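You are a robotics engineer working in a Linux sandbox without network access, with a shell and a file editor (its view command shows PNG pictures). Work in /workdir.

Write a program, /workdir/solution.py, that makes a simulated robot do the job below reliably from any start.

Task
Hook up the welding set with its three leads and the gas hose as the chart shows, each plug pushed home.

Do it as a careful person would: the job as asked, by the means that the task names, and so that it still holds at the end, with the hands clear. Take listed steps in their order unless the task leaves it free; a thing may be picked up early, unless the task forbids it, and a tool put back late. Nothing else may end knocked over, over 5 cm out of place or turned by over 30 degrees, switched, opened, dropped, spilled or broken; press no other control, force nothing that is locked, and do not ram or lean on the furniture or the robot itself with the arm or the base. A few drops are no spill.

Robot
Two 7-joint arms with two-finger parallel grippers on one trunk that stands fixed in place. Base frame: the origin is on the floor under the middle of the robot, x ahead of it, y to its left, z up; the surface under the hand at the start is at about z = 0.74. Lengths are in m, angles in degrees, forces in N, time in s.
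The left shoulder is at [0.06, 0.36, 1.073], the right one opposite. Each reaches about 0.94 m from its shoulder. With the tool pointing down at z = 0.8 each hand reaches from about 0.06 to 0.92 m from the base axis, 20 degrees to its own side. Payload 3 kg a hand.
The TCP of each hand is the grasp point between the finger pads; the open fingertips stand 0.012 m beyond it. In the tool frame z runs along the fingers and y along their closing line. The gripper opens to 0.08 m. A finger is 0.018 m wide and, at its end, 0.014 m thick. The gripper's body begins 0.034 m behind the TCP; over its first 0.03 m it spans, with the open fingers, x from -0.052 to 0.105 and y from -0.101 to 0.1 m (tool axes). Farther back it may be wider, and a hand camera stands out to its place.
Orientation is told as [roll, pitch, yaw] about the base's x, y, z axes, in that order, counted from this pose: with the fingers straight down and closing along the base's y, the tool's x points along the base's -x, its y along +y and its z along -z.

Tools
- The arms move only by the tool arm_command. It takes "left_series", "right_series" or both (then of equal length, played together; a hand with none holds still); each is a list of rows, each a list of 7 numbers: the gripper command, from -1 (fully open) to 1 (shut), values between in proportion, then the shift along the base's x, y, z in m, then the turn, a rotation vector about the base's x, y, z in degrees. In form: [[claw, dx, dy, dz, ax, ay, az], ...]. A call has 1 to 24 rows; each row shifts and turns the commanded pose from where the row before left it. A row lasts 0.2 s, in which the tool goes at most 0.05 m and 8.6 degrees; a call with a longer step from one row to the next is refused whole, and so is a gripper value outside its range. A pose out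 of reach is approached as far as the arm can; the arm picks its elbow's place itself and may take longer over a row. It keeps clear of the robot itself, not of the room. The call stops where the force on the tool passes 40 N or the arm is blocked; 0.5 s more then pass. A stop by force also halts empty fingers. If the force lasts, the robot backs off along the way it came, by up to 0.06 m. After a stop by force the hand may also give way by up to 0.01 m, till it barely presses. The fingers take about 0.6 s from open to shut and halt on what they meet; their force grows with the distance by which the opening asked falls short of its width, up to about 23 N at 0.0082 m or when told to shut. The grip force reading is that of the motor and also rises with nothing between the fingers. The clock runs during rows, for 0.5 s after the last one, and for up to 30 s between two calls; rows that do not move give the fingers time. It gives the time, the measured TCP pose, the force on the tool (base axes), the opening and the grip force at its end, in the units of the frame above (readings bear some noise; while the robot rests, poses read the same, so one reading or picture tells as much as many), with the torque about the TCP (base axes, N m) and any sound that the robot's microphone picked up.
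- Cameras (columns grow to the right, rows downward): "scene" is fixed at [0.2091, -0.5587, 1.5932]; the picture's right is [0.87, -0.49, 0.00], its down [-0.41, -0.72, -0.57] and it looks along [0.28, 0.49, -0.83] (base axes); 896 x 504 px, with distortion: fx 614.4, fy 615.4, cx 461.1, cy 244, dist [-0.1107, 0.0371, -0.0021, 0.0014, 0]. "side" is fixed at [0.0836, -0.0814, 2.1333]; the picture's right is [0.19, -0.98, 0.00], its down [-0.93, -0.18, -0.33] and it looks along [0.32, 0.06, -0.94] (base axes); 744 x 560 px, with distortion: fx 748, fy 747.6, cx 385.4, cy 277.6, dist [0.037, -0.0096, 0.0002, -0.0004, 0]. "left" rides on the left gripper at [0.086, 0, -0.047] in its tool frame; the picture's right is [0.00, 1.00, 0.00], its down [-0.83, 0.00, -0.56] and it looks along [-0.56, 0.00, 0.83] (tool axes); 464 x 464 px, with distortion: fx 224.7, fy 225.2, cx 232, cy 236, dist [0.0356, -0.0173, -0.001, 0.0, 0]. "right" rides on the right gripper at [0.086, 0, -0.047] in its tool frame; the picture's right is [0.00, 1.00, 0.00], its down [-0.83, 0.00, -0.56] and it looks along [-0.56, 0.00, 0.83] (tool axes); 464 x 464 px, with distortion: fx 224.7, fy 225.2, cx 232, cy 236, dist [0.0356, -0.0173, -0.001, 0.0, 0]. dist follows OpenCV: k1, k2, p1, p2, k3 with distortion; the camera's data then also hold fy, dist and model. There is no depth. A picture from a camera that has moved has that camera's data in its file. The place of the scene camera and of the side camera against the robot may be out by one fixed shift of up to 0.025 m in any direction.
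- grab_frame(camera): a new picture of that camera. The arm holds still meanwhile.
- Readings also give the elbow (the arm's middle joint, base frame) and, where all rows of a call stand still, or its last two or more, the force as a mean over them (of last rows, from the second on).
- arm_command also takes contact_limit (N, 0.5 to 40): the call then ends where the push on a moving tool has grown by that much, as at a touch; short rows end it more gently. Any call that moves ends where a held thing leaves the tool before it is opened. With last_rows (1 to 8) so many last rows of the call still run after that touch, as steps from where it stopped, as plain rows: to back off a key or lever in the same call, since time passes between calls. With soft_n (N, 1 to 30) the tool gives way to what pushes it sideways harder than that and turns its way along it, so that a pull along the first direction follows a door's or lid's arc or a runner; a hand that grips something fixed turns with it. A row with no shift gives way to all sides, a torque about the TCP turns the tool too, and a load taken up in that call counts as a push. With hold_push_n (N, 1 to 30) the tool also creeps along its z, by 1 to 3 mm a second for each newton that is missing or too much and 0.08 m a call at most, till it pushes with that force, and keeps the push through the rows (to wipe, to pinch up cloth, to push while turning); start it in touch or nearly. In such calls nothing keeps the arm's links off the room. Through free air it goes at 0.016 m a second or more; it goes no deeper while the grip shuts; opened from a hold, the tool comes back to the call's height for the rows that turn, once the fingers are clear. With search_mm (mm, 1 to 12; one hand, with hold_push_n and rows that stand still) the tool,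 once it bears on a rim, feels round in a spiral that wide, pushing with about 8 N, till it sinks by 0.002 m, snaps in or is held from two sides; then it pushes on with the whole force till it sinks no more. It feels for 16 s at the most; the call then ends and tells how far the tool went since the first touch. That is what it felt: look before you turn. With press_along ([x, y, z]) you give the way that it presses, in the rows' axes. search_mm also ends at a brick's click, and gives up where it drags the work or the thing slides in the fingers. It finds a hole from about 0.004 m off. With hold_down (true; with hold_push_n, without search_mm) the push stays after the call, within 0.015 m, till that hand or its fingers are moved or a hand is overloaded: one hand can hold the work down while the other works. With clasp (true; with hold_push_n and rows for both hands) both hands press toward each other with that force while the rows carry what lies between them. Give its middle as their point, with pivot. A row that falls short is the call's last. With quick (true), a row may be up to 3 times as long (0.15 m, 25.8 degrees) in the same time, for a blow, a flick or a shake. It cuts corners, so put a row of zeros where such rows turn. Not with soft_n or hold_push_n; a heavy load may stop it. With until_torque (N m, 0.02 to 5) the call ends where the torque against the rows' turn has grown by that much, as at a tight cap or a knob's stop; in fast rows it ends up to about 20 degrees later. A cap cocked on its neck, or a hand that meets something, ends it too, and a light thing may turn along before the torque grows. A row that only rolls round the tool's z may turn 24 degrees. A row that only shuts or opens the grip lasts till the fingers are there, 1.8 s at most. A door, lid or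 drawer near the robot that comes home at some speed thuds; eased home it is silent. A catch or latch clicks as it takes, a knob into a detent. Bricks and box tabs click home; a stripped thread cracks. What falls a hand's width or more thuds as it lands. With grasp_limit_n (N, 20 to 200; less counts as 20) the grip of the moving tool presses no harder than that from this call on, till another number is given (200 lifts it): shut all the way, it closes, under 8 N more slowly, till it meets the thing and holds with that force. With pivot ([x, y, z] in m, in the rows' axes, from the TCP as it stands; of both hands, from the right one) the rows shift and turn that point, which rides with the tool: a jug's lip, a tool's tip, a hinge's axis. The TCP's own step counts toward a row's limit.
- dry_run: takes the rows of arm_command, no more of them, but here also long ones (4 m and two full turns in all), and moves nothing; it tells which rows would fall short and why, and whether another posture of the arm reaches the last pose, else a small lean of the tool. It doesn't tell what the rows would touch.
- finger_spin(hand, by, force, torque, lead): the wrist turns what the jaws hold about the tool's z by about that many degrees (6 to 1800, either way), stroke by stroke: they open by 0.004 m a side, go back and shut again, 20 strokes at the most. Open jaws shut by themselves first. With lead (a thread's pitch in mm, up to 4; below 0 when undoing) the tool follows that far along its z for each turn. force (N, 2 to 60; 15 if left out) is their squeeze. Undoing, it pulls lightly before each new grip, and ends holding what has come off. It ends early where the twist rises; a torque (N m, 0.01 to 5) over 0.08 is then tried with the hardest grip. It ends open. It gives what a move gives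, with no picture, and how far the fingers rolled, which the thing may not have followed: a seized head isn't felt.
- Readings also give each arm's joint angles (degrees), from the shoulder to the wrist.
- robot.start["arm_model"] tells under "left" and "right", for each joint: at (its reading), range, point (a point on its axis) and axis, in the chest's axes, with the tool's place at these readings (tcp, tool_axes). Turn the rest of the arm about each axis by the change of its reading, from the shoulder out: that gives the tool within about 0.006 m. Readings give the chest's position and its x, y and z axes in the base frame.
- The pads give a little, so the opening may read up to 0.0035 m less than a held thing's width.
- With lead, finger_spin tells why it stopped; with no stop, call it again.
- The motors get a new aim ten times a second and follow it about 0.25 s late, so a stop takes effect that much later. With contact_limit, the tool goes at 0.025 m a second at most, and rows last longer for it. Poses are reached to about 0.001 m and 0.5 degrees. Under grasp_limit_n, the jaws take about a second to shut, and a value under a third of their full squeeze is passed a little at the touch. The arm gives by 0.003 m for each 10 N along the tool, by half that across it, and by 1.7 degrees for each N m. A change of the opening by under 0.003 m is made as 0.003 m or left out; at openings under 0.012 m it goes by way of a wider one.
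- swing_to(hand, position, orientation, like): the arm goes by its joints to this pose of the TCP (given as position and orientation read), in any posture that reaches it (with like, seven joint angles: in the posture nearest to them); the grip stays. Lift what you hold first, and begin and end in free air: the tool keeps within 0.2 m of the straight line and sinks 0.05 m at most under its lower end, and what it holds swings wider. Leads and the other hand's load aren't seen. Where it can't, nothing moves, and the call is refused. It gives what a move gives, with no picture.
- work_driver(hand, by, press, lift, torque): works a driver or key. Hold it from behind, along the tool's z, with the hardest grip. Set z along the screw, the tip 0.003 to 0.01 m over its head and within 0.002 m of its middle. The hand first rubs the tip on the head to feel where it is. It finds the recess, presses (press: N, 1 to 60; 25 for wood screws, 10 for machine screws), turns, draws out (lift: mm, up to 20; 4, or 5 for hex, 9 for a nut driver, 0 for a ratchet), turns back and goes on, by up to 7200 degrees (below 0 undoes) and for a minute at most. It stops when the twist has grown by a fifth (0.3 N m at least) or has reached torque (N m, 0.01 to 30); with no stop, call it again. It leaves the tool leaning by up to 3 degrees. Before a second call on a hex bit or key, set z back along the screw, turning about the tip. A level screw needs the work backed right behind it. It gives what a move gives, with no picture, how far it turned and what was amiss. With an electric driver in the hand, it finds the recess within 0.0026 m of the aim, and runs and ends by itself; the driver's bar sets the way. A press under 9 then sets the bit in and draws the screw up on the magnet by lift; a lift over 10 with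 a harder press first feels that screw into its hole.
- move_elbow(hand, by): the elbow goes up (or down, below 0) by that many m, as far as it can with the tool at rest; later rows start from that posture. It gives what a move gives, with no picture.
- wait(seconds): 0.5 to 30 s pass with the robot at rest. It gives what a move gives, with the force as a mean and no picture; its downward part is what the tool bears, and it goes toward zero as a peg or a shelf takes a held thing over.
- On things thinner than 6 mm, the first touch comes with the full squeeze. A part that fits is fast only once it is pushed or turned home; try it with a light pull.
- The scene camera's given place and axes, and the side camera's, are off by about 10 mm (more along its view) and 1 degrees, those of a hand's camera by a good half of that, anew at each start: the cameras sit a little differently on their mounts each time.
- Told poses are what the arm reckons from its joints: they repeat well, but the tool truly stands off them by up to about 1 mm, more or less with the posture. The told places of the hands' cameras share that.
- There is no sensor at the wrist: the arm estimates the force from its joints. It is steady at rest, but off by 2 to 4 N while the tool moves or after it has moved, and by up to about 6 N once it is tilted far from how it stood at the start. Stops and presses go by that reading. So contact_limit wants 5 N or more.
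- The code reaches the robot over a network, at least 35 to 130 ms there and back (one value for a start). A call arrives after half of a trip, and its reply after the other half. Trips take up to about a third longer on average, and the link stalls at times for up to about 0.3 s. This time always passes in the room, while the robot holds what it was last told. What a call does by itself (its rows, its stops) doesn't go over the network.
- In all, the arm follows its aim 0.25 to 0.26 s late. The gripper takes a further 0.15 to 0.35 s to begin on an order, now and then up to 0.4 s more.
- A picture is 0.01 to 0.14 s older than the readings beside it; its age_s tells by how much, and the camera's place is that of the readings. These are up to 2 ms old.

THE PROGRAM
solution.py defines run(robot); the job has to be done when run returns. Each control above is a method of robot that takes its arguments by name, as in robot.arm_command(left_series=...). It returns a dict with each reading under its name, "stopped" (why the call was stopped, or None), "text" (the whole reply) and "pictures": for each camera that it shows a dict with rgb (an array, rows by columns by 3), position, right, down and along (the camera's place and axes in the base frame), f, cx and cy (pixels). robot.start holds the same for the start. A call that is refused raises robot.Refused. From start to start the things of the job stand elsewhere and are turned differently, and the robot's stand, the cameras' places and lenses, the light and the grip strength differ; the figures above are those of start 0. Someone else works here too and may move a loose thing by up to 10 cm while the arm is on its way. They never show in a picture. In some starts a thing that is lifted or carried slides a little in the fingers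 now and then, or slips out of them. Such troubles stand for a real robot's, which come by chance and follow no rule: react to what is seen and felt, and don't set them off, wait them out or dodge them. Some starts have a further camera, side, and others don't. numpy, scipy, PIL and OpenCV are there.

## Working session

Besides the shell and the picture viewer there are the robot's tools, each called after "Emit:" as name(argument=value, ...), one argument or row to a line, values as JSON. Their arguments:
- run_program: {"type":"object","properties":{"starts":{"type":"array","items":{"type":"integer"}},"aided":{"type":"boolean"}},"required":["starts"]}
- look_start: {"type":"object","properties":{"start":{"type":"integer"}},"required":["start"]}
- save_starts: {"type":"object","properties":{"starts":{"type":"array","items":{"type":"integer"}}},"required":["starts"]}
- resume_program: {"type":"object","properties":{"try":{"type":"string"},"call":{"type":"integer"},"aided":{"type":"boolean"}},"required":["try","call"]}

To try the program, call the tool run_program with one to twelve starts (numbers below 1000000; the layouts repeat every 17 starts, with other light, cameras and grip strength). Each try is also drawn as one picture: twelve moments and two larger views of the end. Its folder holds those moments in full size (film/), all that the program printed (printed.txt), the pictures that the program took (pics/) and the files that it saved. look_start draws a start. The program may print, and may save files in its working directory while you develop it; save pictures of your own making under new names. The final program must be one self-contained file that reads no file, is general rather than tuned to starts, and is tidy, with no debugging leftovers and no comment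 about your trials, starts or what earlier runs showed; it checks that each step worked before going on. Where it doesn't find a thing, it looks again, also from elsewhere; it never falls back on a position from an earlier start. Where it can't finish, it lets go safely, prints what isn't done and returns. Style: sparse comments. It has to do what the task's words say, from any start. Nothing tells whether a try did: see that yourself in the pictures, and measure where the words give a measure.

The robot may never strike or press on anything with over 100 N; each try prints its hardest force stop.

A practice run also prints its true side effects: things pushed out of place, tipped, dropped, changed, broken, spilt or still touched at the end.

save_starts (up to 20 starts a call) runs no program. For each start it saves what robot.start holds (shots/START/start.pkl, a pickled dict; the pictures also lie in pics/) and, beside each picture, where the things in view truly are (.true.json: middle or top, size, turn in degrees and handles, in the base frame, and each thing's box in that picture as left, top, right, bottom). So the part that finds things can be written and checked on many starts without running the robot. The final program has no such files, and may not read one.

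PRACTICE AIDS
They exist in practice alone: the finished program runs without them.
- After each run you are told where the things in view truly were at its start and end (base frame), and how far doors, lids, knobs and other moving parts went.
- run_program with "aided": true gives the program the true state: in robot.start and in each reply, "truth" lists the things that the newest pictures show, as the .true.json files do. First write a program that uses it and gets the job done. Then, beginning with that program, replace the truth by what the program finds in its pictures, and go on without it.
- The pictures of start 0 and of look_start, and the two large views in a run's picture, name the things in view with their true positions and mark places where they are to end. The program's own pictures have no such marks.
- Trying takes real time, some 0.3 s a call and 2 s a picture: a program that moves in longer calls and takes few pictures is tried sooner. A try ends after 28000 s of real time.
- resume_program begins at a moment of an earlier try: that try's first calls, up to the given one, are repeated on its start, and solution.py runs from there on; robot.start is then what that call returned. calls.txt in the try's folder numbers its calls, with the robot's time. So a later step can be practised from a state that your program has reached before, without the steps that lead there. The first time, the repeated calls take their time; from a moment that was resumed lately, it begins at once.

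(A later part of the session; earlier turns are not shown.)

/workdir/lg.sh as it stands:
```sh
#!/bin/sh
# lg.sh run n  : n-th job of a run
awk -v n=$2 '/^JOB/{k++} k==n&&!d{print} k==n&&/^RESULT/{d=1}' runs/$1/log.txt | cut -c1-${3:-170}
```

```bash
cd /workdir; cat src/f_plan.py src/g_job.py src/z_dev.py src/x_1.py
```

```text
# Planning

GRIP_BACK, GRIP_RISE = 0.035, 0.007
STANDOFF, CARRY_RISE, NOSE_RISE = 0.007, 0.032, 0.001
KNOB_TOPS = {1: 0.067, 3: 0.067, 4: 0.058, 6: 0.058}


class Panel:
    """The welding set's front: its sockets, their leads and the blocks that the hands keep out of."""

    def __init__(self, sockets, wiring):
        self.sockets, self.wiring = sockets, wiring
        self.x, self.y, self.z = sockets.mean(0)
        self.bench = self.z - SOCKET_RISE
        self.blocks = [self.block(1, 6, 0.04, 0, -0.05, 0.14), self.block(0, 7, 0.05, 0, -0.05, 0.05)]
        self.blocks += [self.block(k, k, 0.014, 0.012, top - 0.026, top) for k, top in KNOB_TOPS.items()]
        self.blocks += [self.block(7, 7, 0.02, -0.015, 0, 0.12), self.block(7, 7, 0.2, 0.4, -0.05, 0.01) - (0, 0.355, 0)]

    def block(self, first, last, beside, proud, bottom, top):
        return np.array([[self.x - proud, self.sockets[last, 1] - beside, self.z + bottom],
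                         [self.x + 0.3, self.sockets[first, 1] + beside, self.z + top]])

    def room(self, points):
        gaps = [np.maximum(low - points, points - high).max(-1).min() for low, high in self.blocks]
        return min(gaps)


HAND_SHAPE = np.concatenate([part.reshape(-1, 3) for part in (
    grid([-0.052], np.linspace(-0.0155, 0.0155, 3), [-0.0445, -0.06, -0.079]),
    grid([-0.04], np.linspace(-0.0155, 0.0155, 3), [-0.0445]),
    grid([-0.02, 0.02], np.linspace(-0.101, 0.101, 15), [-0.037]),
    grid([-0.03], np.linspace(-0.101, 0.101, 15), [-0.055, -0.075, -0.1]),
    grid([-0.009], [-0.035, 0.035], [-0.02, 0.012]))])
CAMERA_CORNER, FINGER_CORNERS = np.array([0.095, 0, -0.046]), np.array([[0.009, 0, 0.0126], [-0.009, 0, 0.0126]])


def hand_room(panel, pose):
    place, axes = pose
    return min(panel.room(place + HAND_SHAPE @ axes.T), (place + axes @ CAMERA_CORNER)[2] - panel.bench - 0.008)


def backed_off(pose, distance):
    return pose[0] - distance * pose[1][:, 2], pose[1]


class Scene:
    """What a scan showed: the leads as points, the sockets with a plug in them and the loose plugs."""

    def __init__(self, views, panel):
        self.views = views
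        cells, origin = carve(views, panel)
        self.points = {colour: origin + np.argwhere(cells[colour]) * CELL for colour in COLOURS}
        self.plugged, self.loose = {}, []
        for colour in COLOURS:
            for plug in find_plugs(views, colour, cells[colour], origin):
                offs = plug.face - panel.sockets
                socket = int(np.linalg.norm(offs, axis=1).argmin())
                if np.linalg.norm(offs[socket, 1:]) < 0.006 and offs[socket, 0] > -PIN_LENGTH[colour] and plug.way[0] > 0.9:
                    self.plugged[socket] = plug
                else:
                    self.loose.append(settled(plug, panel))

    def around(self, plug):
        """Points of everything near a plug but the plug itself."""
        points = []
        for colour, lead in self.points.items():
            lead = lead[np.linalg.norm(lead - plug.middle, axis=1) < 0.17]
            if colour == plug.colour:
                along = (lead - plug.face) @ plug.way
                aside = np.linalg.norm((lead - plug.face - along[:, None] * plug.way) * (1, 1, 0.6), axis=1)
                lead = lead[(aside > 0.017) | (along > 0.025)]
            points.append(lead)
        return np.concatenate(points)


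def crowding(points, pose, width):
    """How much lead lies in the way of the fingers, and a little of how much lies under the hand."""
    x, y, z = ((points - pose[0]) @ pose[1]).T
    fingers = (np.abs(x) < 0.013) & (np.abs(y) < width / 2 + 0.016) & (z < 0.016)
    body = (np.abs(x) < 0.028) & (np.abs(y) < 0.1) & (z < -0.037)
    camera = (x > 0.028) & (x < 0.105) & (np.abs(y) < 0.022) & (z < -0.046)
    return fingers.sum() / 60 + (body.sum() + camera.sum()) / 1500


class Grip:
    """A way to take a plug; tilt is the hand's once the plug is level, twist turns the plug as the jaws shut."""

    def __init__(self, plug, tilt, twist, play, bench):
        self.plug, self.tilt, self.twist, self.play = plug, tilt, twist, play
        self.width = 2 * PLUG_RADIUS[plug.colour] + play + 0.035 * abs(math.sin(math.radians(twist)))
        axes = attitude(plug.yaw + twist, tilt + plug.pitch)
        level = attitude(plug.yaw + twist, plug.pitch)
        way, up = -level[:, 0], -level[:, 2]
        axis_point = plug.face - GRIP_BACK * plug.way
        lowest = bench + 0.0012 - (FINGER_CORNERS @ axes.T)[:, 2].min()
        place = axis_point + up * max(GRIP_RISE, (lowest - axis_point[2]) / up[2])
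        self.pose = (place, axes)
        self.face = axis_point + GRIP_BACK * way
        self.shut_at(place)

    def shut_at(self, place):
        self.face_in_hand = (self.face - place) @ self.pose[1] * (1, 0, 1)

    def holding(self, face):
        """The hand's pose that has the plug level, pointing ahead, with its face here."""
        axes = attitude(0, self.tilt)
        return face - axes @ self.face_in_hand, axes


class Job:
    def __init__(self, grip, socket, panel):
        self.grip, self.socket = grip, socket
        target = panel.sockets[socket] - NOSE_RISE * UP
        self.home = grip.holding(target)
        self.ready = grip.holding(target - AHEAD * (PIN_LENGTH[grip.plug.colour] + STANDOFF))
        place, axes = grip.pose
        height = max(self.ready[0][2] + CARRY_RISE, place[2] + 0.02)
        clear_x = min(place[0], self.ready[0][0] - 0.012)
        self.hover = backed_off(grip.pose, 0.065)
        self.approach = [(self.hover[0] + (-0.02, 0, 0.1), axes), self.hover]
        self.carry = [(np.array([clear_x, place[1], place[2] + 0.015]), axes),
                      (np.array([clear_x, place[1], height]), axes),
                      (np.array([self.ready[0][0] - 0.012, target[1], height]), self.ready[1]), self.ready]

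    def path(self):
        return self.approach + [self.grip.pose] + self.carry + [self.home]


def socket_for(plug, scene, panel):
    sockets = [k for k, colour in enumerate(panel.wiring) if colour == plug.colour and k not in scene.plugged]
    if len(sockets) < 2:
        return sockets[0] if sockets else None
    mates = [other.middle[1] for other in scene.loose if other.colour == plug.colour and other is not plug]
    return sockets[0] if plug.middle[1] > (mates[0] if mates else scene.points[plug.colour][:, 1].mean()) else sockets[1]


def order_cost(plug, socket, scene, panel):
    """Outer leads go before those they enclose; a lead's first plug is the one that moves away from its mate."""
    spans = {colour: [k for k, other in enumerate(panel.wiring) if other == colour] for colour in COLOURS}
    left, right = spans[plug.colour]
    enclosed = any(a < left and right < b and not (a in scene.plugged and b in scene.plugged) for a, b in spans.values())
    begun = left in scene.plugged or right in scene.plugged
    outward = (panel.sockets[socket, 1] - plug.face[1]) * (1 if socket == left else -1)
    return 2.0 * enclosed + (-0.6 if begun else -2.0 * np.clip(outward, -0.15, 0.15)) - 0.1 * (right - left)


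def plan_jobs(scene, panel, failures):
    """All ways to plug something in, best first, each with its cost and how crowded its grip is."""
    jobs = []
    for plug in scene.loose:
        socket = socket_for(plug, scene, panel)
        if socket is None:
            continue
        points, order = scene.around(plug), order_cost(plug, socket, scene, panel)
        for tilt, twist in itertools.product((28, 23, 18, 12), (0, -10, 10, -20, 20)):
            options = []
            for play in (0.02, 0.008):
                job = Job(Grip(plug, tilt, twist, play, panel.bench), socket, panel)
                if hand_room(panel, job.grip.pose) > 0.002 and hand_room(panel, job.home) > 0.001:
                    job.crowding = crowding(points, job.grip.pose, job.grip.width)
                    job.cost = order + job.crowding + 0.03 * (28 - tilt) + 0.002 * twist ** 2 + 15 * (0.02 - play)
                    job.cost += 0.5 * failures[socket] + 0.3 * failures[socket, tilt]
                    options.append(job)
            jobs += sorted(options, key=lambda job: job.cost)[:1]
    return sorted(jobs, key=lambda job: job.cost)


# Looking

SURVEY_POSES = [(-0.15, 0.10, 0.11, -30, 5, 0), (-0.14, 0.0, 0.08, 0, 22, 0), (-0.16, -0.10, 0.11, 30, 5, 0),
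                (-0.15, -0.06, 0.11, 0, 10, -30), (-0.15, 0.06, 0.11, 0, 10, 30), (-0.10, 0.0, 0.18, 0, -15, 0)]
SCAN_POSES = [(0.02, 0.19, -25), (-0.13, 0.10, -10), (0.0, 0.0, -25), (-0.13, -0.10, -10), (0.02, -0.19, -25)]


def survey(arms):
    """Finds the sockets, corrects the hand cameras' mounts by them and reads the chart."""
    views, spots = [], []
    for hand in HANDS:
        arms.follow(hand, [(np.array([0.42, 0.17 * SIDE[hand], 1.02]), attitude(tilt=5))])
        views.append(arms.look(hand))
        spots += spot_sockets(views[-1], 0.45, 0.85)
    sockets, _ = merge_sockets(spots)
    x, z = np.median(sockets[:, 0]), TABLE_Z + SOCKET_RISE
    arms.park("right")
    for hand, y in zip(HANDS, (sockets[0, 1] - 0.16, sockets[-1, 1] + 0.16)):
        side = SIDE[hand]
        for dx, dy, dz, yaw, tilt, lean in SURVEY_POSES:
            arms.follow(hand, [(np.array([x + dx, y + side * dy, z + dz]), attitude(side * yaw, tilt, side * lean))])
            views.append(arms.look(hand))
            spots += spot_sockets(views[-1], x - 0.03, x + 0.03)
        arms.park(hand)
    sockets, counts = merge_sockets(spots)
    sockets, arms.mount, sightings, error = adjust(views, sockets[counts > 1])
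    log('sockets', sockets, sightings, error)  #dev
    middle = sockets.mean(0)
    hand = "left" if middle[1] > 0 else "right"
    arms.follow(hand, [(middle + (-0.04, 0, 0.29), attitude(tilt=45))])
    wiring = read_chart(arms.look(hand), sockets)
    arms.park(hand)
    return Panel(sockets, wiring)


def scan(arms, panel):
    views = []
    for dx, dy, tilt in SCAN_POSES:
        arms.move_both({hand: (np.array([panel.x + dx, panel.y + dy + 0.23 * SIDE[hand], panel.z + 0.17]), attitude(tilt=tilt))
                        for hand in HANDS})
        views += [paint(arms.look(hand), panel) for hand in HANDS]
    arms.park(*HANDS)
    return Scene(views, panel)


# Handling

def holds_plug(arms, hand, plug):
    return abs(arms.opening(hand) - 2 * PLUG_RADIUS[plug.colour] + 0.0005) < 0.003


def shows_plug(view, plug):
    shifts = grid([0], np.linspace(-0.002, 0.002, 3), np.linspace(-0.002, 0.004, 4)).reshape(-1, 3) @ turn(UP, plug.yaw).T
    quality = match_plugs([view], plug.colour, plug.face + shifts, np.tile(plug.way, (len(shifts), 1))).max()
    log('  close %.2f' % quality)  #dev
    return quality > 0.25


def leave(arms, hand, width=0.036):
    """Lets go and draws the hand back and up."""
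    arms.jaws(hand, width)
    place, axes = backed_off((arms.place(hand), arms.axes(hand)), 0.06)
    arms.follow(hand, [(place, axes)], 0.02)
    arms.follow(hand, [(place + (-0.01, 0, 0.1), axes)])


def take(arms, hand, job, panel):
    """Checks from close by that the plug still lies there, and grips it."""
    grip = job.grip
    arms.set_jaws(hand, grip.width)
    if not arms.follow(hand, job.approach) or not shows_plug(paint(arms.look(hand), panel), grip.plug):
        return False
    if arms.follow(hand, [backed_off(grip.pose, 0.025)], 0.02, contact_limit=15):
        arms.follow(hand, [grip.pose], 0.005, contact_limit=10)
    if not arms.at(hand, grip.pose):
        return False
    arms.jaws(hand, 0)
    grip.shut_at(arms.place(hand))
    return holds_plug(arms, hand, grip.plug)


def put_down(arms, hand, grip, panel):
    """Lays the held plug on the bench, clear of the set."""
    face = np.array([panel.x - 0.06, arms.place(hand)[1], panel.bench + PLUG_RADIUS[grip.plug.colour] + 0.002])
    place, axes = grip.holding(face)
    arms.follow(hand, [(np.array([*place[:2], max(arms.place(hand)[2], place[2])]), axes)], 0.01)
    arms.follow(hand, [(place, axes)], 0.005, contact_limit=7)


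def find_hole(arms, hand, job):
    """Feels for the socket with the pin and slides it in as far as it goes easily."""
    home, axes = job.home
    pin = PIN_LENGTH[job.grip.plug.colour]
    arms.follow(hand, [(home - (pin + 0.003) * AHEAD, axes)], 0.004, contact_limit=8)
    arms.play({hand: arms.rest(hand, 3)}, hold_push_n=8, search_mm=5, press_along=AHEAD.tolist())
    log('  found', job.grip.plug.colour, hand, ((arms.place(hand) - home) * 1000).round(1))  #dev
    return arms.place(hand)[0] > home[0] - pin + 0.004


def push(arms, hand, farthest):
    """Pushes ahead ever harder until the plug snaps home or the hand has come this far."""
    snaps = arms.snaps
    for stroke in (0.004, 0.004, 0.0055, 0.0055, 0.007, 0.007):
        if arms.snaps > snaps or arms.place(hand)[0] > farthest:
            break
        arms.follow(hand, [(arms.place(hand) + stroke * AHEAD, arms.axes(hand))], 0.002)
    return arms.snaps > snaps


def plug_in(arms, hand, job, panel):
    """Tells whether the plug snapped home."""
    home, snaps = False, arms.snaps
    if take(arms, hand, job, panel):
        job = Job(job.grip, job.socket, panel)
        arms.follow(hand, job.carry, 0.02)
        if holds_plug(arms, hand, job.grip.plug):
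            if arms.at(hand, job.ready) and find_hole(arms, hand, job):
                home = arms.snaps > snaps or push(arms, hand, job.home[0][0] + 0.002)
            else:
                put_down(arms, hand, job.grip, panel)
    leave(arms, hand)
    arms.park(hand)
    return home


def choose(arms, jobs, panel):
    for job in jobs[:25]:
        middle = job.grip.plug.face[1] + panel.sockets[job.socket, 1]
        for hand in HANDS if middle > 0 else HANDS[::-1]:
            if arms.reaches(hand, job.path()):
                return hand, job
    return None, None


def run(robot):
    arms = Arms(robot)
    arms.park(*HANDS)
    panel = survey(arms)
    failures = Counter()
    for _ in range(14):
        scene = scan(arms, panel)
        log_scene(arms, scene, panel)  #dev
        jobs = plan_jobs(scene, panel, failures)
        log_jobs(jobs)  #dev
        hand, job = choose(arms, jobs, panel)
        if not job:
            break
        log('JOB', hand, job_text(job))  #dev
        done = plug_in(arms, hand, job, panel)
        if not done:
            failures.update([job.socket, (job.socket, job.grip.tilt)])
        log('RESULT', job.socket, done)  #dev
    print("plugged", sorted(scene.plugged))


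import pickle, time, sys, os
np.set_printoptions(precision=4, suppress=True, linewidth=200)
DEV = {'calls': 0, 'scan': 0, 'log': None}
def log(*a):
    if DEV['log'] is None: DEV['log'] = open('log.txt', 'w') if 'run_offline' not in os.environ else sys.stdout
    print(*a, file=DEV['log'], flush=True)
def log_call(arms, name, a, r):
    hands = [h for h in HANDS if h + '_series' in a] or [a.get('hand')]
    extra = [l for l in r['text'].split('\n') if l.strip() and not l.startswith(('left', 'right', 'chest', 'time', 'stopped'))]
    h = hands[0] or 'left'
    if len(hands) == 1 and (r[h + '_position'][2] < 0.9 or r['stopped']) or r['stopped'] or extra:
        log('     t%.1f' % r['time_s'], h[0], np.array(r[h + '_position']), r[h + '_orientation'], 'F', r[h + '_ft_force'], 'o', r[h + '_opening'], r[h + '_finger_force'], r['stopped'] or '', extra or '')
def plug_text(p): return '%s %s y%.0f p%.1f q%.2f' % (p.colour, p.face.round(4), p.yaw, p.pitch, p.quality)
def job_text(j):
    g = j.grip
    return '%s->%d cost %.2f crowd %.2f tilt %d twist %d w %.3f' % (plug_text(g.plug), j.socket, j.cost, j.crowding, g.tilt, g.twist, g.width)
def log_jobs(jobs):
    seen = []
    for j in jobs:
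        if j.grip.plug not in seen: seen.append(j.grip.plug); log('   opt', job_text(j))
def picture(scene, panel):
    xs = np.arange(panel.x + 0.02, panel.x - 0.33, -0.00125); ys = np.arange(panel.y + 0.48, panel.y - 0.48, -0.00125)
    G = grid(xs, ys, [0.76])[:, :, 0]; best = np.full(G.shape[:2], -1.0); out = np.zeros(G.shape, np.uint8)
    for v in scene.views:
        p = v.project(G); d = G - v.place; w = -d[..., 2] / np.linalg.norm(d, axis=-1)
        w[~v.shows(p, 2) | (p[..., 1] > 295)] = -2
        m = w > best; out[m] = v.sample(v.rgb, G)[m]; best[m] = w[m]
    hull = np.full(G.shape, 255, np.uint8); side = np.full((75, G.shape[1], 3), 225, np.uint8)
    px = lambda q: (np.clip((ys[0] - q[..., 1]) / 0.00125, 0, len(ys) - 2).astype(int), np.clip((xs[0] - q[..., 0]) / 0.00125, 0, len(xs) - 2).astype(int))
    COL = {'black': (60, 60, 60), 'red': (255, 0, 0), 'yellow': (220, 200, 0), 'blue': (0, 80, 255)}
    P = np.concatenate([np.c_[p, np.tile(COL[c], (len(p), 1))] for c, p in scene.points.items()]); P = P[np.argsort(P[:, 2])]
    c, r = px(P); zr = np.clip((0.833 - P[:, 2]) / 0.00125, 0, 73).astype(int); f = ramp(P[:, 2:3], 0.765, 0.785) * 0.55
    for i in (0, 1):
        for j in (0, 1): hull[r + i, c + j] = P[:, 3:] * (1 - f) + 255 * f; side[zr + i, c + j] = P[:, 3:]
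    for p in scene.loose + list(scene.plugged.values()):
        t = lambda q: tuple(map(int, px(q)))
        cv2.arrowedLine(hull, t(p.face - p.way * .04), t(p.face + p.way * .014), (0, 200, 0), 1)
        cv2.putText(hull, '%.2f' % p.quality, t(p.face + [-.02, -.012, 0]), 0, .4, (0, 120, 0), 1)
    return out[:, :, ::-1].copy(), np.vstack([hull, side])[:, :, ::-1].copy()
def log_scene(arms, scene, panel):
    k = DEV['scan']; DEV['scan'] += 1
    log('SCAN', k, 't', arms.state['time_s'], 'plugged', {s: ((p.face - panel.sockets[s]) * 1000).round(1).tolist() for s, p in sorted(scene.plugged.items())})
    for p in scene.loose: log('   loose', plug_text(p))
    a, b = picture(scene, panel); cv2.imwrite('scan%02d.jpg' % k, a); cv2.imwrite('hull%02d.png' % k, b)
    pickle.dump(dict(sockets=panel.sockets, wiring=panel.wiring, mount=arms.mount, places=[(v.hand, v.told_place) for v in scene.views], time=arms.state['time_s']), open('scan%02d.pkl' % k, 'wb'))

def resume(robot, run, k=0):
    d=pickle.load(open('/workdir/runs/%s/scan%02d.pkl'%(run,k),'rb')); A=Arms(robot); A.mount=d['mount']
    for h in HANDS: A.claw[h]=1.0 if A.state[h+'_finger_force']>10 else 1-A.opening(h)/0.04
    return A,Panel(d['sockets'],d['wiring'])
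def truth(robot,name):
    T={}
    for c in ('side','scene'):
        try:
            for t in robot.grab_frame(camera=c)['truth']:
                if t['name']==name+' plug': T[tuple(t['centre'])]=(t['centre'],t['yaw'],t['tilt'])
        except robot.Refused: pass
    return list(T.values())
```

```bash
cd /workdir; for r in 017_start0 017_start6 017_start11; do echo == $r; grep -E '^(JOB|RESULT|  found|  close|sockets|SCAN)|force' runs/$r/log.txt | cut -c1-260; done
```

```text
== 017_start0
sockets [[ 0.5755  0.2539  0.7903]
SCAN 0 t 67.1 plugged {}
JOB right red [0.4824 0.0202 0.75  ] y-32 p0.0 q0.95->5 cost -0.60 crowd 0.00 tilt 28 twist 0 w 0.040
  close 0.65
  found red right [-3.1  0.2  2.8]
RESULT 5 True
SCAN 1 t 126.4 plugged {5: [1.3, 0.5, 0.8]}
JOB left red [ 0.4945 -0.0015  0.75  ] y36 p0.0 q0.95->2 cost -0.82 crowd 0.08 tilt 28 twist 0 w 0.040
  close 0.78
  found red left [-1.2  1.2  0.3]
RESULT 2 True
SCAN 2 t 193.6 plugged {2: [0.4, 1.0, -2.2], 5: [1.2, 0.0, 0.6]}
JOB left black [0.5062 0.2378 0.75  ] y-28 p0.0 q0.92->1 cost -0.31 crowd 0.00 tilt 28 twist 0 w 0.040
  close 0.77
RESULT 1 False
SCAN 3 t 229.6 plugged {2: [0.8, -0.7, 1.6], 5: [1.1, 0.0, 0.3]}
JOB right blue [ 0.4308 -0.2489  0.7485] y-30 p0.0 q0.88->6 cost -0.13 crowd 0.00 tilt 28 twist 0 w 0.037
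  close 0.72
  found blue right [-6.4 -1.6  0.1]
RESULT 6 True
SCAN 4 t 284.1 plugged {2: [0.2, 1.1, -2.8], 5: [1.5, 0.4, 0.4], 6: [-1.5, -0.4, 0.9]}
JOB right blue [ 0.4223 -0.4151  0.7485] y-61 p0.0 q0.89->7 cost -0.68 crowd 0.02 tilt 28 twist 0 w 0.037
  close 0.67
     t303.1 r [ 0.5213 -0.3533  0.7959] [-0.1, -28.1, -0.2] F [-0.4, -0.4, -0.9] o 0.0159 22.8 stopped in row 2 (right hand): the force on the tool changed by as much as was asked; the commanded pose now lies on the row's line, as far along as the tool got 
  found blue right [-6.4 -1.   3. ]
RESULT 7 True
SCAN 5 t 343.4 plugged {2: [-0.1, 1.4, -4.5], 5: [1.2, 0.2, -0.0], 6: [-1.1, -0.6, 1.0], 7: [-2.5, -1.3, 2.3]}
JOB left black [0.5556 0.3293 0.75  ] y-28 p0.0 q0.93->0 cost 0.05 crowd 0.00 tilt 28 twist 0 w 0.040
  close 0.60
  found black left [-4.2  2.1  0.1]
RESULT 0 True
SCAN 6 t 403.1 plugged {0: [-1.7, 0.7, -1.3], 2: [1.0, -0.9, 1.4], 5: [1.2, 0.6, -1.5], 6: [-0.8, -0.4, 1.1], 7: [-2.8, -1.6, 3.6]}
JOB right yellow [ 0.5357 -0.0841  0.7495] y-24 p0.0 q0.81->3 cost 0.15 crowd 0.43 tilt 28 twist 0 w 0.039
  close 0.54
  found yellow right [-3.3  1.8 -0.9]
     t435.8 r [0.5405 0.0087 0.7957] [-0.3, -28.0, -0.8] F [-3.6, 0.1, -0.3] o 0.0189 23.0 stopped in row 4 (right hand): the force on the tool passed its limit at 49 N (the readings are from after the stop); the commanded pose is now the measured one ['heard:
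RESULT 3 True
SCAN 7 t 461.1 plugged {0: [-1.6, 0.5, -1.1], 2: [0.3, 0.7, -2.4], 3: [-0.8, 0.4, -0.9], 5: [0.9, 0.9, 0.5], 6: [-0.5, 0.2, 0.3], 7: [-2.8, 2.2, -5.0]}
JOB left black [0.5695 0.184  0.75  ] y10 p0.0 q0.89->1 cost 0.16 crowd 0.06 tilt 28 twist 0 w 0.040
  close 0.51
  found black left [-5.   1.8  2.1]
RESULT 1 True
SCAN 8 t 526.1 plugged {0: [-1.5, 0.6, -0.7], 1: [-0.6, 0.6, 1.1], 2: [0.5, 0.4, -2.4], 3: [-1.5, -0.7, -3.6], 5: [1.1, 0.3, 0.9], 6: [-0.9, 0.0, 0.6], 7: [-1.8, -0.2, -0.4]}
JOB right yellow [ 0.4952 -0.1814  0.7495] y-37 p0.0 q0.85->4 cost 7.58 crowd 8.13 tilt 23 twist 0 w 0.039
  close 0.78
     t546.9 r [ 0.4791 -0.1106  0.7742] [0.5, -23.3, 0.2] F [-4.4, -0.4, 1.1] o 0.0189 23.2 stopped in row 7 (right hand): the force on the tool changed by as much as was asked; the commanded pose now lies on the row's line, as far along as the tool got ['stop
RESULT 4 False
SCAN 9 t 572.1 plugged {0: [-1.5, 1.0, 0.2], 1: [0.1, 0.8, -0.2], 2: [0.2, -0.2, -1.8], 3: [-1.3, 0.2, -4.4], 5: [0.8, 0.1, -2.2], 6: [-1.1, -0.7, 1.5], 7: [-2.2, 0.1, -0.5]}
JOB right yellow [ 0.4571 -0.1661  0.7495] y-50 p0.0 q0.82->4 cost 0.26 crowd 0.28 tilt 28 twist 0 w 0.027
  close 0.74
  found yellow right [-3.8  0.9 -0.9]
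RESULT 4 True
SCAN 10 t 632.5 plugged {0: [-1.3, 0.5, -1.5], 1: [-0.3, 1.3, -0.3], 2: [-0.1, -0.3, -0.4], 3: [-1.1, 0.3, -2.5], 4: [1.0, 1.3, -2.7], 5: [1.2, 0.6, -1.9], 6: [-0.8, -0.4, 1.0], 7: [-2.8, 0.1, -0.8]}
== 017_start6
sockets [[ 0.6738  0.3054  0.7907]
SCAN 0 t 71.2 plugged {}
JOB right red [0.6439 0.1006 0.7505] y10 p0.0 q0.95->5 cost -0.60 crowd 0.00 tilt 28 twist 0 w 0.040
  close 0.60
  found red right [-3.7  2.8  1.6]
RESULT 5 True
SCAN 1 t 138.5 plugged {5: [0.2, -0.3, 0.7]}
JOB left red [0.5833 0.0687 0.7505] y41 p0.0 q0.95->2 cost -0.88 crowd 0.02 tilt 28 twist 0 w 0.040
  close 0.75
  found red left [-4.3 -0.1 -0.9]
RESULT 2 True
SCAN 2 t 206.6 plugged {2: [-0.4, -1.2, -0.2], 5: [-1.1, -1.3, -1.8]}
JOB left black [0.6009 0.267  0.7505] y-17 p0.0 q0.91->1 cost -0.27 crowd 0.00 tilt 28 twist 0 w 0.040
  close 0.70
  found black left [-3.7  0.4  1.6]
RESULT 1 True
SCAN 3 t 274.0 plugged {1: [-2.1, -0.4, 1.4], 2: [-0.4, -0.7, -0.1], 5: [0.0, -0.7, 0.6]}
JOB left black [0.619  0.3541 0.7505] y31 p0.0 q0.93->0 cost -0.70 crowd 0.00 tilt 28 twist 0 w 0.040
  close 0.69
  found black left [-3.4  0.3  2.7]
RESULT 0 True
SCAN 4 t 337.6 plugged {0: [-2.2, -0.5, 2.7], 1: [-2.0, -0.3, 2.0], 2: [-1.3, -0.1, -2.1], 5: [-1.4, -1.3, -2.3]}
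JOB right blue [ 0.5645 -0.2156  0.749 ] y-13 p0.0 q0.87->6 cost -0.16 crowd 0.00 tilt 28 twist 0 w 0.037
  close 0.76
  found blue right [-6.8  0.9  0.2]
RESULT 6 True
SCAN 5 t 391.0 plugged {0: [-2.1, -0.2, 3.2], 1: [-1.9, -0.3, 2.1], 2: [-0.5, -1.0, 0.0], 5: [-0.4, -0.8, -0.4], 6: [-2.9, 0.1, 1.2]}
JOB right blue [ 0.5602 -0.3566  0.749 ] y-47 p0.0 q0.82->7 cost -0.67 crowd 0.03 tilt 28 twist 0 w 0.037
  close 0.67
  found blue right [-4.6  3.5  1.6]
RESULT 7 True
SCAN 6 t 454.2 plugged {0: [-2.2, -0.6, 1.0], 1: [-1.9, -0.2, 2.1], 2: [-1.2, 0.2, -1.6], 5: [-0.1, -0.3, 0.5], 6: [-3.0, 0.2, 1.0], 7: [-2.2, 0.3, 2.2]}
JOB right yellow [ 0.5541 -0.132   0.75  ] y-23 p0.0 q0.75->4 cost 0.13 crowd 0.09 tilt 28 twist 0 w 0.039
  close 0.72
  found yellow right [-2.2  1.   2.9]
RESULT 4 False
SCAN 7 t 525.0 plugged {0: [-2.0, -1.0, 2.8], 1: [-1.9, -0.2, 2.4], 2: [-1.3, 0.3, -1.9], 4: [-2.9, 0.6, 0.7], 5: [-0.2, 0.1, 0.7], 6: [-3.0, 0.3, 1.3], 7: [-4.9, 0.8, 1.8]}
JOB left yellow [0.6596 0.0059 0.75  ] y-10 p0.0 q0.64->3 cost -0.07 crowd 0.63 tilt 28 twist 0 w 0.039
  close 0.56
  found yellow left [-1.7  0.4 -2.6]
     t562.8 l [0.6386 0.0574 0.7952] [-0.6, -28.1, -0.5] F [-4.9, -1.8, 2.6] o 0.019 30.5 stopped in row 4 (left hand): the force on the tool passed its limit at 47 N (the readings are from after the stop); the commanded pose is now the measured one ['stops so
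     t567.0 l [0.6434 0.0566 0.7963] [-0.8, -29.2, 0.0] F [-6.0, 0.0, 4.6] o 0.0185 30.1 stopped in row 5 (left hand): the force on the tool passed its limit at 43 N (the readings are from after the stop); the commanded pose is now the measured one ['heard: sn
RESULT 3 True
SCAN 8 t 592.9 plugged {0: [-2.0, -0.1, 2.4], 1: [-2.1, -0.3, 1.9], 2: [-1.3, -1.7, 2.1], 3: [-2.6, -2.4, -4.2], 4: [-2.6, -0.8, 1.8], 5: [-1.8, -0.9, 1.3], 6: [-3.0, 0.2, 0.9], 7: [-2.4, 0.6, 1.5]}
== 017_start11
sockets [[ 0.5247  0.2558  0.791 ]
SCAN 0 t 65.2 plugged {}
JOB right red [0.4208 0.0317 0.7505] y-15 p0.0 q0.95->5 cost -0.60 crowd 0.00 tilt 28 twist 0 w 0.040
  close 0.72
  found red right [-2.6  0.2  0.2]
RESULT 5 True
SCAN 1 t 128.3 plugged {5: [1.2, 0.1, -1.4]}
JOB left red [0.4368 0.0216 0.7505] y42 p0.0 q0.95->2 cost -0.90 crowd 0.00 tilt 28 twist 0 w 0.040
  close 0.69
  found red left [-4.7 -1.7 -1.2]
RESULT 2 True
SCAN 2 t 183.0 plugged {2: [0.9, 0.1, -0.1], 5: [0.7, 0.8, -1.1]}
JOB left black [0.4987 0.2266 0.7505] y5 p0.0 q0.88->1 cost -0.29 crowd 0.00 tilt 28 twist 0 w 0.040
  close 0.60
  found black left [-4.4  0.7  1.6]
RESULT 1 True
SCAN 3 t 236.2 plugged {1: [4.4, 1.4, -0.2], 2: [0.5, -0.4, 0.0], 5: [0.6, 0.4, -0.6]}
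JOB left black [0.4633 0.3057 0.7505] y31 p0.0 q0.94->0 cost -0.70 crowd 0.00 tilt 28 twist 0 w 0.040
  close 0.68
  found black left [-3.  -0.8  1.6]
RESULT 0 True
SCAN 4 t 291.4 plugged {0: [-0.8, 0.4, 0.7], 1: [4.5, 0.9, -0.4], 2: [0.6, -0.5, -0.7], 5: [0.4, 0.4, -0.8]}
JOB left blue [ 0.3933 -0.2171  0.749 ] y19 p0.0 q0.91->6 cost 0.08 crowd 0.00 tilt 23 twist 0 w 0.037
  close 0.73
RESULT 6 False
SCAN 5 t 337.4 plugged {0: [-0.6, 0.7, 1.3], 1: [-0.4, 1.2, -0.9], 2: [1.2, -0.5, 0.2], 5: [0.4, 0.4, -1.2]}
JOB right yellow [ 0.4793 -0.0636  0.75  ] y-13 p0.0 q0.80->3 cost 0.14 crowd 0.38 tilt 28 twist 0 w 0.039
  close 0.72
RESULT 3 False
SCAN 6 t 375.1 plugged {0: [-0.5, -0.2, -0.5], 1: [0.3, 1.1, -0.1], 2: [0.3, -0.6, -1.4], 5: [0.1, 0.5, -1.0]}
JOB left blue [ 0.4275 -0.3152  0.749 ] y19 p0.0 q0.93->7 cost 0.17 crowd 0.00 tilt 23 twist -10 w 0.043
  close 0.73
  found blue left [-8.2 -0.1  4.2]
RESULT 7 True
SCAN 7 t 428.1 plugged {0: [-0.0, -0.1, -1.3], 1: [4.2, 1.0, -0.6], 2: [0.7, -0.8, 0.2], 5: [0.4, 0.6, -1.0], 7: [-3.7, 1.9, -1.3]}
JOB left blue [ 0.4115 -0.1843  0.749 ] y47 p0.0 q0.91->6 cost 0.45 crowd 0.00 tilt 23 twist -10 w 0.043
  close 0.63
  found blue left [-4.5 -1.2 -0.5]
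RESULT 6 True
SCAN 8 t 489.0 plugged {0: [-0.9, 0.3, 2.5], 1: [4.5, 0.7, 0.2], 2: [0.2, -0.3, 0.3], 5: [0.9, 0.7, -0.2], 6: [-2.0, 0.6, 1.3], 7: [-0.6, 0.8, 2.0]}
JOB right yellow [ 0.4855 -0.0654  0.75  ] y-14 p0.0 q0.81->3 cost 0.95 crowd 0.40 tilt 28 twist 0 w 0.039
  close 0.66
  found yellow right [-2.4 -0.3 -1. ]
RESULT 3 True
SCAN 9 t 549.0 plugged {0: [-1.0, 0.3, 2.5], 1: [0.3, 1.3, 0.2], 2: [0.7, -0.6, 0.1], 3: [1.5, -0.3, -1.4], 5: [0.4, 0.2, -0.6], 6: [-2.0, 0.6, 1.1], 7: [-0.6, 1.1, 1.3]}
JOB right yellow [ 0.457  -0.1684  0.75  ] y-31 p0.0 q0.79->4 cost 6.51 crowd 7.21 tilt 28 twist 0 w 0.039
  close 0.67
     t568.5 r [ 0.434  -0.1106  0.774 ] [0.8, -28.1, 0.8] F [-2.3, 0.8, 3.1] o 0.0186 32.6 stopped in row 7 (right hand): the force on the tool changed by as much as was asked; the commanded pose now lies on the row's line, as far along as the tool got 
RESULT 4 False
SCAN 10 t 592.1 plugged {0: [-0.4, 0.4, -0.3], 1: [0.4, 1.0, 0.0], 2: [0.3, -1.2, 0.2], 3: [1.4, -0.3, -1.0], 5: [0.1, -0.1, -0.0], 6: [-2.0, 0.6, 1.4], 7: [-0.5, 1.3, 1.6]}
JOB right yellow [ 0.4788 -0.1253  0.75  ] y-18 p0.0 q0.81->4 cost 3.51 crowd 3.56 tilt 23 twist 0 w 0.039
  close 0.71
  found yellow right [-15.1  -0.5  -2.6]
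RESULT 4 False
SCAN 11 t 651.7 plugged {0: [-0.9, 0.2, 0.5], 1: [0.2, 1.0, 0.5], 2: [0.4, -0.3, 0.3], 3: [1.2, -0.2, -0.7], 5: [0.1, 0.1, 0.3], 6: [-2.0, 0.6, 0.9], 7: [-0.4, 0.5, 2.8]}
JOB right yellow [ 0.4703 -0.122   0.75  ] y-21 p0.0 q0.78->4 cost 4.71 crowd 4.11 tilt 28 twist 0 w 0.039
  close 0.73
  found yellow right [-10.5   0.    6.1]
     t695.0 r [ 0.4088 -0.1165  0.8593] [-0.3, -27.5, -1.2] F [5.8, -0.2, -7.6] o 0.0323 0.0 stopped in row 3 (right hand): the force on the tool passed its limit at 47 N (the readings are from after the stop); the commanded pose is now the measured one ['stop
     t696.8 r [ 0.4146 -0.1284  0.8688] [-0.9, -26.4, -1.6] F [4.2, 7.8, -8.2] o 0.0381 3.9 stopped in row 2 (right hand): the force on the tool passed its limit at 50 N (the readings are from after the stop); the commanded pose is now the measured one ['stops
RESULT 4 False
SCAN 12 t 716.7 plugged {0: [-0.4, -0.3, -0.4], 1: [0.1, 0.7, -0.6], 2: [0.8, -0.7, -0.1], 3: [1.5, -0.0, -1.4], 5: [-0.2, 0.4, -0.8], 6: [-2.0, 0.1, 1.3], 7: [-0.4, 1.0, 3.0]}
JOB right yellow [ 0.4734 -0.1213  0.75  ] y-19 p0.0 q0.79->4 cost 5.11 crowd 3.86 tilt 23 twist 0 w 0.039
  close 0.76
  found yellow right [-13.2  -1.7   3.9]
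RESULT 4 False
SCAN 13 t 777.5 plugged {0: [-0.7, 0.4, 0.7], 1: [0.2, 1.0, 0.3], 2: [-0.0, -0.8, 0.6], 3: [1.4, -0.3, -1.3], 5: [1.1, 0.4, -0.5], 6: [-2.0, 0.7, 1.0], 7: [-0.4, 1.0, 1.6]}
JOB right yellow [ 0.471  -0.1226  0.75  ] y-20 p0.0 q0.80->4 cost 6.00 crowd 3.95 tilt 23 twist 0 w 0.039
  close 0.72
  found yellow right [-9.6 -0.4  0.2]
RESULT 4 False
```

```bash
cd /workdir; ./lg.sh 017_start6 7 220; echo; ./lg.sh 017_start6 8 220; echo; ./lg.sh 017_start0 3 220;  echo; ./lg.sh 017_start0 7 220; echo; ./lg.sh 017_start11 5 220; echo; ./lg.sh 017_start11 6 220; ls runs/017_start6 | head -50
```

```text
JOB right yellow [ 0.5541 -0.132   0.75  ] y-23 p0.0 q0.75->4 cost 0.13 crowd 0.09 tilt 28 twist 0 w 0.039
     t460.6 r [ 0.4941 -0.1065  0.8141] [0.2, -27.9, -23.2] F [-0.6, 1.7, 0.3] o 0.0386 0.0  
  close 0.72
     t463.1 r [ 0.5107 -0.1141  0.7794] [0.2, -27.8, -23.2] F [-0.3, 1.9, -0.9] o 0.0386 0.0  
     t465.1 r [ 0.522  -0.1179  0.7576] [-0.3, -28.1, -23.0] F [-0.9, 1.8, -0.4] o 0.0386 0.0  
     t466.9 r [ 0.522  -0.1179  0.7577] [-0.3, -28.1, -23.0] F [-0.7, 1.4, -0.2] o 0.0185 30.0  
     t470.3 r [ 0.6225 -0.0574  0.7964] [0.0, -28.3, 0.5] F [-0.2, 0.4, -0.1] o 0.0185 30.1  
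     t471.3 r [ 0.6256 -0.0579  0.7973] [-0.1, -27.8, 0.0] F [-0.4, 0.9, 0.2] o 0.0185 30.4  
     t488.9 r [ 0.6376 -0.0567  0.7999] [-0.6, -27.1, 0.0] F [-8.7, 2.0, -7.4] o 0.0185 29.9  ['the right tool went since the first touch: [0.0051, 0.0008, 0.003]']
  found yellow right [-2.2  1.   2.9]
     t490.3 r [ 0.6376 -0.0566  0.8001] [-0.7, -27.0, 0.0] F [-17.8, -0.3, -4.6] o 0.0185 29.8  
     t491.8 r [ 0.6391 -0.0564  0.8004] [-0.8, -26.9, 0.1] F [-25.4, -0.7, -3.6] o 0.0185 30.0  
     t493.1 r [ 0.6425 -0.0562  0.8005] [-0.9, -26.8, 0.0] F [-30.3, -2.3, -2.1] o 0.0185 29.9  
     t495.8 r [ 0.6425 -0.0562  0.8005] [-0.9, -26.9, 0.0] F [0.5, 2.3, 0.7] o 0.0356 0.2  
     t497.4 r [ 0.6271 -0.0551  0.859 ] [-0.7, -27.9, 0.0] F [0.2, 2.5, 0.6] o 0.0356 0.0  
RESULT 4 False

JOB left yellow [0.6596 0.0059 0.75  ] y-10 p0.0 q0.64->3 cost -0.07 crowd 0.63 tilt 28 twist 0 w 0.039
     t532.0 l [0.5963 0.0175 0.8145] [0.3, -27.9, -9.8] F [-2.9, -2.0, 0.2] o 0.0389 0.1  
  close 0.56
     t534.6 l [0.6135 0.0145 0.7791] [-0.1, -28.0, -10.2] F [-3.1, -2.5, 0.8] o 0.0389 0.1  
     t536.6 l [0.6248 0.0102 0.758 ] [0.5, -27.9, -10.3] F [-5.4, -1.9, 3.3] o 0.0389 0.1  
     t538.5 l [0.6245 0.0106 0.7585] [0.2, -28.1, -10.3] F [-4.5, -2.6, 2.6] o 0.0196 29.8  
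     t541.2 l [0.6215 0.0574 0.7968] [-0.1, -28.1, 0.2] F [-3.7, -1.9, -0.3] o 0.0196 30.1  
     t542.4 l [0.6248 0.0568 0.7978] [-0.1, -28.1, 0.2] F [-4.7, -3.2, 0.0] o 0.0196 30.3  
     t560.0 l [0.6375 0.0573 0.7955] [-0.3, -27.9, -0.5] F [-10.6, -8.1, 7.4] o 0.019 29.9  ['the left tool went since the first touch: [0.0058, 0.0003, -0.0019]']
  found yellow left [-1.7  0.4 -2.6]
     t561.3 l [0.6377 0.0573 0.7951] [-0.4, -27.6, -0.6] F [-19.2, -5.7, 8.4] o 0.019 29.9  
     t562.8 l [0.6386 0.0574 0.7952] [-0.6, -28.1, -0.5] F [-4.9, -1.8, 2.6] o 0.019 30.5 stopped in row 4 (left hand): the force on the tool passed its limit at 47 N (the readings are from after the stop); the commanded
     t564.2 l [0.6387 0.0572 0.7952] [-0.6, -27.9, -0.3] F [-22.3, 3.6, 7.2] o 0.019 29.6  ['stops so far: 1, the hardest at 47 N']
     t565.6 l [0.641  0.0569 0.7957] [-0.7, -28.5, -0.1] F [-32.7, 5.4, 8.2] o 0.0188 30.3  ['stops so far: 1, the hardest at 47 N']
     t567.0 l [0.6434 0.0566 0.7963] [-0.8, -29.2, 0.0] F [-6.0, 0.0, 4.6] o 0.0185 30.1 stopped in row 5 (left hand): the force on the tool passed its limit at 43 N (the readings are from after the stop); the commanded 
     t569.2 l [0.6434 0.0566 0.7964] [-0.8, -29.2, 0.0] F [-3.5, -1.8, 1.8] o 0.0356 0.0  ['stops so far: 2, the hardest at 47 N']
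     t570.8 l [0.6145 0.0577 0.8479] [-0.9, -29.2, 0.0] F [-4.2, -1.8, -0.4] o 0.0356 0.0  ['stops so far: 2, the hardest at 47 N']
     t572.2 l [0.6044 0.0572 0.9487] [-0.8, -29.2, 0.0] F [-2.6, -2.2, -0.4] o 0.0356 0.1  ['stops so far: 2, the hardest at 47 N']
     t575.4 l [0.3794 0.4993 1.1199] [0.2, 0.1, 0.1] F [-2.9, -1.9, -0.9] o 0.0798 0.1  ['stops so far: 2, the hardest at 47 N']
RESULT 3 True

JOB left black [0.5062 0.2378 0.75  ] y-28 p0.0 q0.92->1 cost -0.31 crowd 0.00 tilt 28 twist 0 w 0.040
     t200.2 l [0.4489 0.2685 0.8155] [0.4, -28.0, -28.8] F [-3.0, 0.6, -1.2] o 0.0396 0.1  
  close 0.77
     t203.1 l [0.4658 0.2609 0.7801] [-0.2, -27.3, -28.5] F [-3.4, 0.8, -1.0] o 0.0396 0.1  
     t203.9 l [0.4658 0.261  0.7801] [-0.2, -27.3, -28.5] F [-3.4, 0.8, -0.9] o 0.0396 0.1  
     t205.4 l [0.4658 0.2609 0.7801] [-0.2, -27.3, -28.5] F [-3.4, 0.8, -0.9] o 0.0355 0.1  
     t207.0 l [0.4422 0.2739 0.8334] [-0.2, -27.3, -28.4] F [-3.7, -1.7, -1.2] o 0.0355 0.0  
RESULT 1 False

JOB right yellow [ 0.5357 -0.0841  0.7495] y-24 p0.0 q0.81->3 cost 0.15 crowd 0.43 tilt 28 twist 0 w 0.039
     t409.4 r [ 0.4759 -0.0575  0.8143] [-0.2, -28.1, -23.9] F [-1.4, -1.1, -1.6] o 0.0385 0.1  
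  close 0.54
     t412.1 r [ 0.493  -0.066   0.7787] [0.3, -28.2, -24.1] F [-2.0, -0.8, -2.7] o 0.0385 0.1  
     t414.0 r [ 0.5039 -0.0697  0.7573] [-0.3, -27.6, -23.9] F [-2.1, -0.9, 0.2] o 0.0385 0.0  
     t415.8 r [ 0.5039 -0.0696  0.7573] [-0.3, -27.6, -23.9] F [-2.2, -0.9, 0.1] o 0.0185 22.7  
     t419.3 r [0.5221 0.0073 0.7969] [0.6, -28.4, 0.0] F [-1.5, 0.2, -1.0] o 0.0185 22.7  
     t420.5 r [0.5251 0.0073 0.7965] [-0.4, -27.9, 0.0] F [-2.4, 0.5, -2.4] o 0.0185 23.1  
     t430.1 r [0.5364 0.0086 0.7962] [0.0, -27.4, -1.1] F [-2.2, 0.0, 0.3] o 0.0189 22.6 stopped in row 3 (right hand): it sank and bears again, or is held from two sides; the commanded pose is now the measured one ['the
  found yellow right [-3.3  1.8 -0.9]
     t431.6 r [0.5364 0.0086 0.7961] [0.0, -27.4, -1.0] F [-12.5, -2.8, 3.8] o 0.0189 23.0  
     t433.1 r [0.5368 0.0086 0.7958] [-0.2, -27.1, -0.9] F [-20.8, -1.5, 2.8] o 0.0189 23.6  
     t434.5 r [0.5387 0.0088 0.7956] [-0.4, -27.5, -0.9] F [-29.9, -4.0, 1.9] o 0.0189 23.8  
     t435.8 r [0.5405 0.0087 0.7957] [-0.3, -28.0, -0.8] F [-3.6, 0.1, -0.3] o 0.0189 23.0 stopped in row 4 (right hand): the force on the tool passed its limit at 49 N (the readings are from after the stop); the command
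     t437.5 r [0.5405 0.0087 0.7955] [-0.3, -28.2, -0.8] F [-3.0, 0.3, -0.6] o 0.0355 0.0  ['stops so far: 1, the hardest at 49 N']
     t439.1 r [0.5114 0.01   0.8477] [-0.3, -28.0, -0.8] F [-1.1, -2.1, -0.8] o 0.0355 0.0  ['stops so far: 1, the hardest at 49 N']
     t440.6 r [0.5024 0.0085 0.948 ] [-0.3, -27.9, -0.8] F [-1.0, -1.6, -2.2] o 0.0355 0.1  ['stops so far: 1, the hardest at 49 N']
     t444.0 r [ 0.3797 -0.499   1.119 ] [0.0, 0.1, 0.1] F [-0.6, 0.2, -1.0] o 0.0799 0.2  ['stops so far: 1, the hardest at 49 N']
RESULT 3 True

JOB left blue [ 0.3933 -0.2171  0.749 ] y19 p0.0 q0.91->6 cost 0.08 crowd 0.00 tilt 23 twist 0 w 0.037
     t301.0 l [ 0.3369 -0.2371  0.8158] [0.3, -23.3, 18.8] F [0.2, 1.8, 0.8] o 0.0371 0.0  
  close 0.73
     t303.4 l [ 0.3511 -0.2322  0.7795] [-0.1, -22.9, 18.9] F [0.2, 1.3, 0.9] o 0.0371 0.1  
     t305.3 l [ 0.3596 -0.2283  0.7569] [-0.1, -22.9, 19.2] F [0.7, 1.3, 0.8] o 0.0371 0.1  
     t307.0 l [ 0.3597 -0.2283  0.7569] [-0.1, -22.9, 19.5] F [0.1, 1.5, 0.7] o 0.0157 32.6  
     t308.4 l [ 0.3701 -0.2288  0.8292] [0.1, -23.1, 16.7] F [0.3, 1.5, 0.9] o 0.0 25.2 stopped in row 5 (left hand): the held thing left the tool; the commanded pose is now the measured one 
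     t310.4 l [ 0.3697 -0.2289  0.8292] [0.1, -23.1, 16.7] F [-0.2, 0.6, 1.0] o 0.0358 0.0  
     t311.8 l [ 0.347  -0.2359  0.8848] [0.1, -23.1, 16.7] F [-1.0, 2.8, 1.6] o 0.0358 0.1  
RESULT 6 False

JOB right yellow [ 0.4793 -0.0636  0.75  ] y-13 p0.0 q0.80->3 cost 0.14 crowd 0.38 tilt 28 twist 0 w 0.039
     t344.2 r [ 0.4156 -0.0499  0.8151] [-0.2, -28.2, -12.4] F [-2.2, -0.1, 0.7] o 0.0387 0.1  
  close 0.72
     t346.8 r [ 0.4333 -0.054   0.7793] [-0.1, -27.7, -12.4] F [-0.5, 0.3, 1.2] o 0.0387 0.2  
     t348.7 r [ 0.4454 -0.0554  0.757 ] [0.4, -28.3, -12.6] F [-3.8, -1.5, -0.2] o 0.0387 0.0  
     t350.5 r [ 0.4455 -0.0555  0.757 ] [0.4, -28.3, -12.7] F [-3.9, -1.7, -0.2] o 0.0186 33.1  
     t351.8 r [ 0.4458 -0.0501  0.8285] [0.0, -28.0, -11.8] F [-1.8, -1.0, 0.1] o 0.0 25.5 stopped in row 5 (right hand): the held thing left the tool; the commanded pose is now the measured one 
     t353.6 r [ 0.4462 -0.0503  0.8286] [0.0, -28.0, -11.8] F [-2.0, -0.9, -0.2] o 0.0358 0.1  
     t355.1 r [ 0.4178 -0.0446  0.8807] [0.0, -28.0, -11.9] F [-1.7, -0.6, -2.0] o 0.0358 0.0  
RESULT 3 False
calls.txt
film
film.png
hull00.png
hull01.png
hull02.png
hull03.png
hull04.png
hull05.png
hull06.png
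hull07.png
hull08.png
log.txt
pics
printed.txt
scan00.jpg
scan00.pkl
scan01.jpg
scan01.pkl
scan02.jpg
scan02.pkl
scan03.jpg
scan03.pkl
scan04.jpg
scan04.pkl
scan05.jpg
scan05.pkl
scan06.jpg
scan06.pkl
scan07.jpg
scan07.pkl
scan08.jpg
scan08.pkl
solution.py
```

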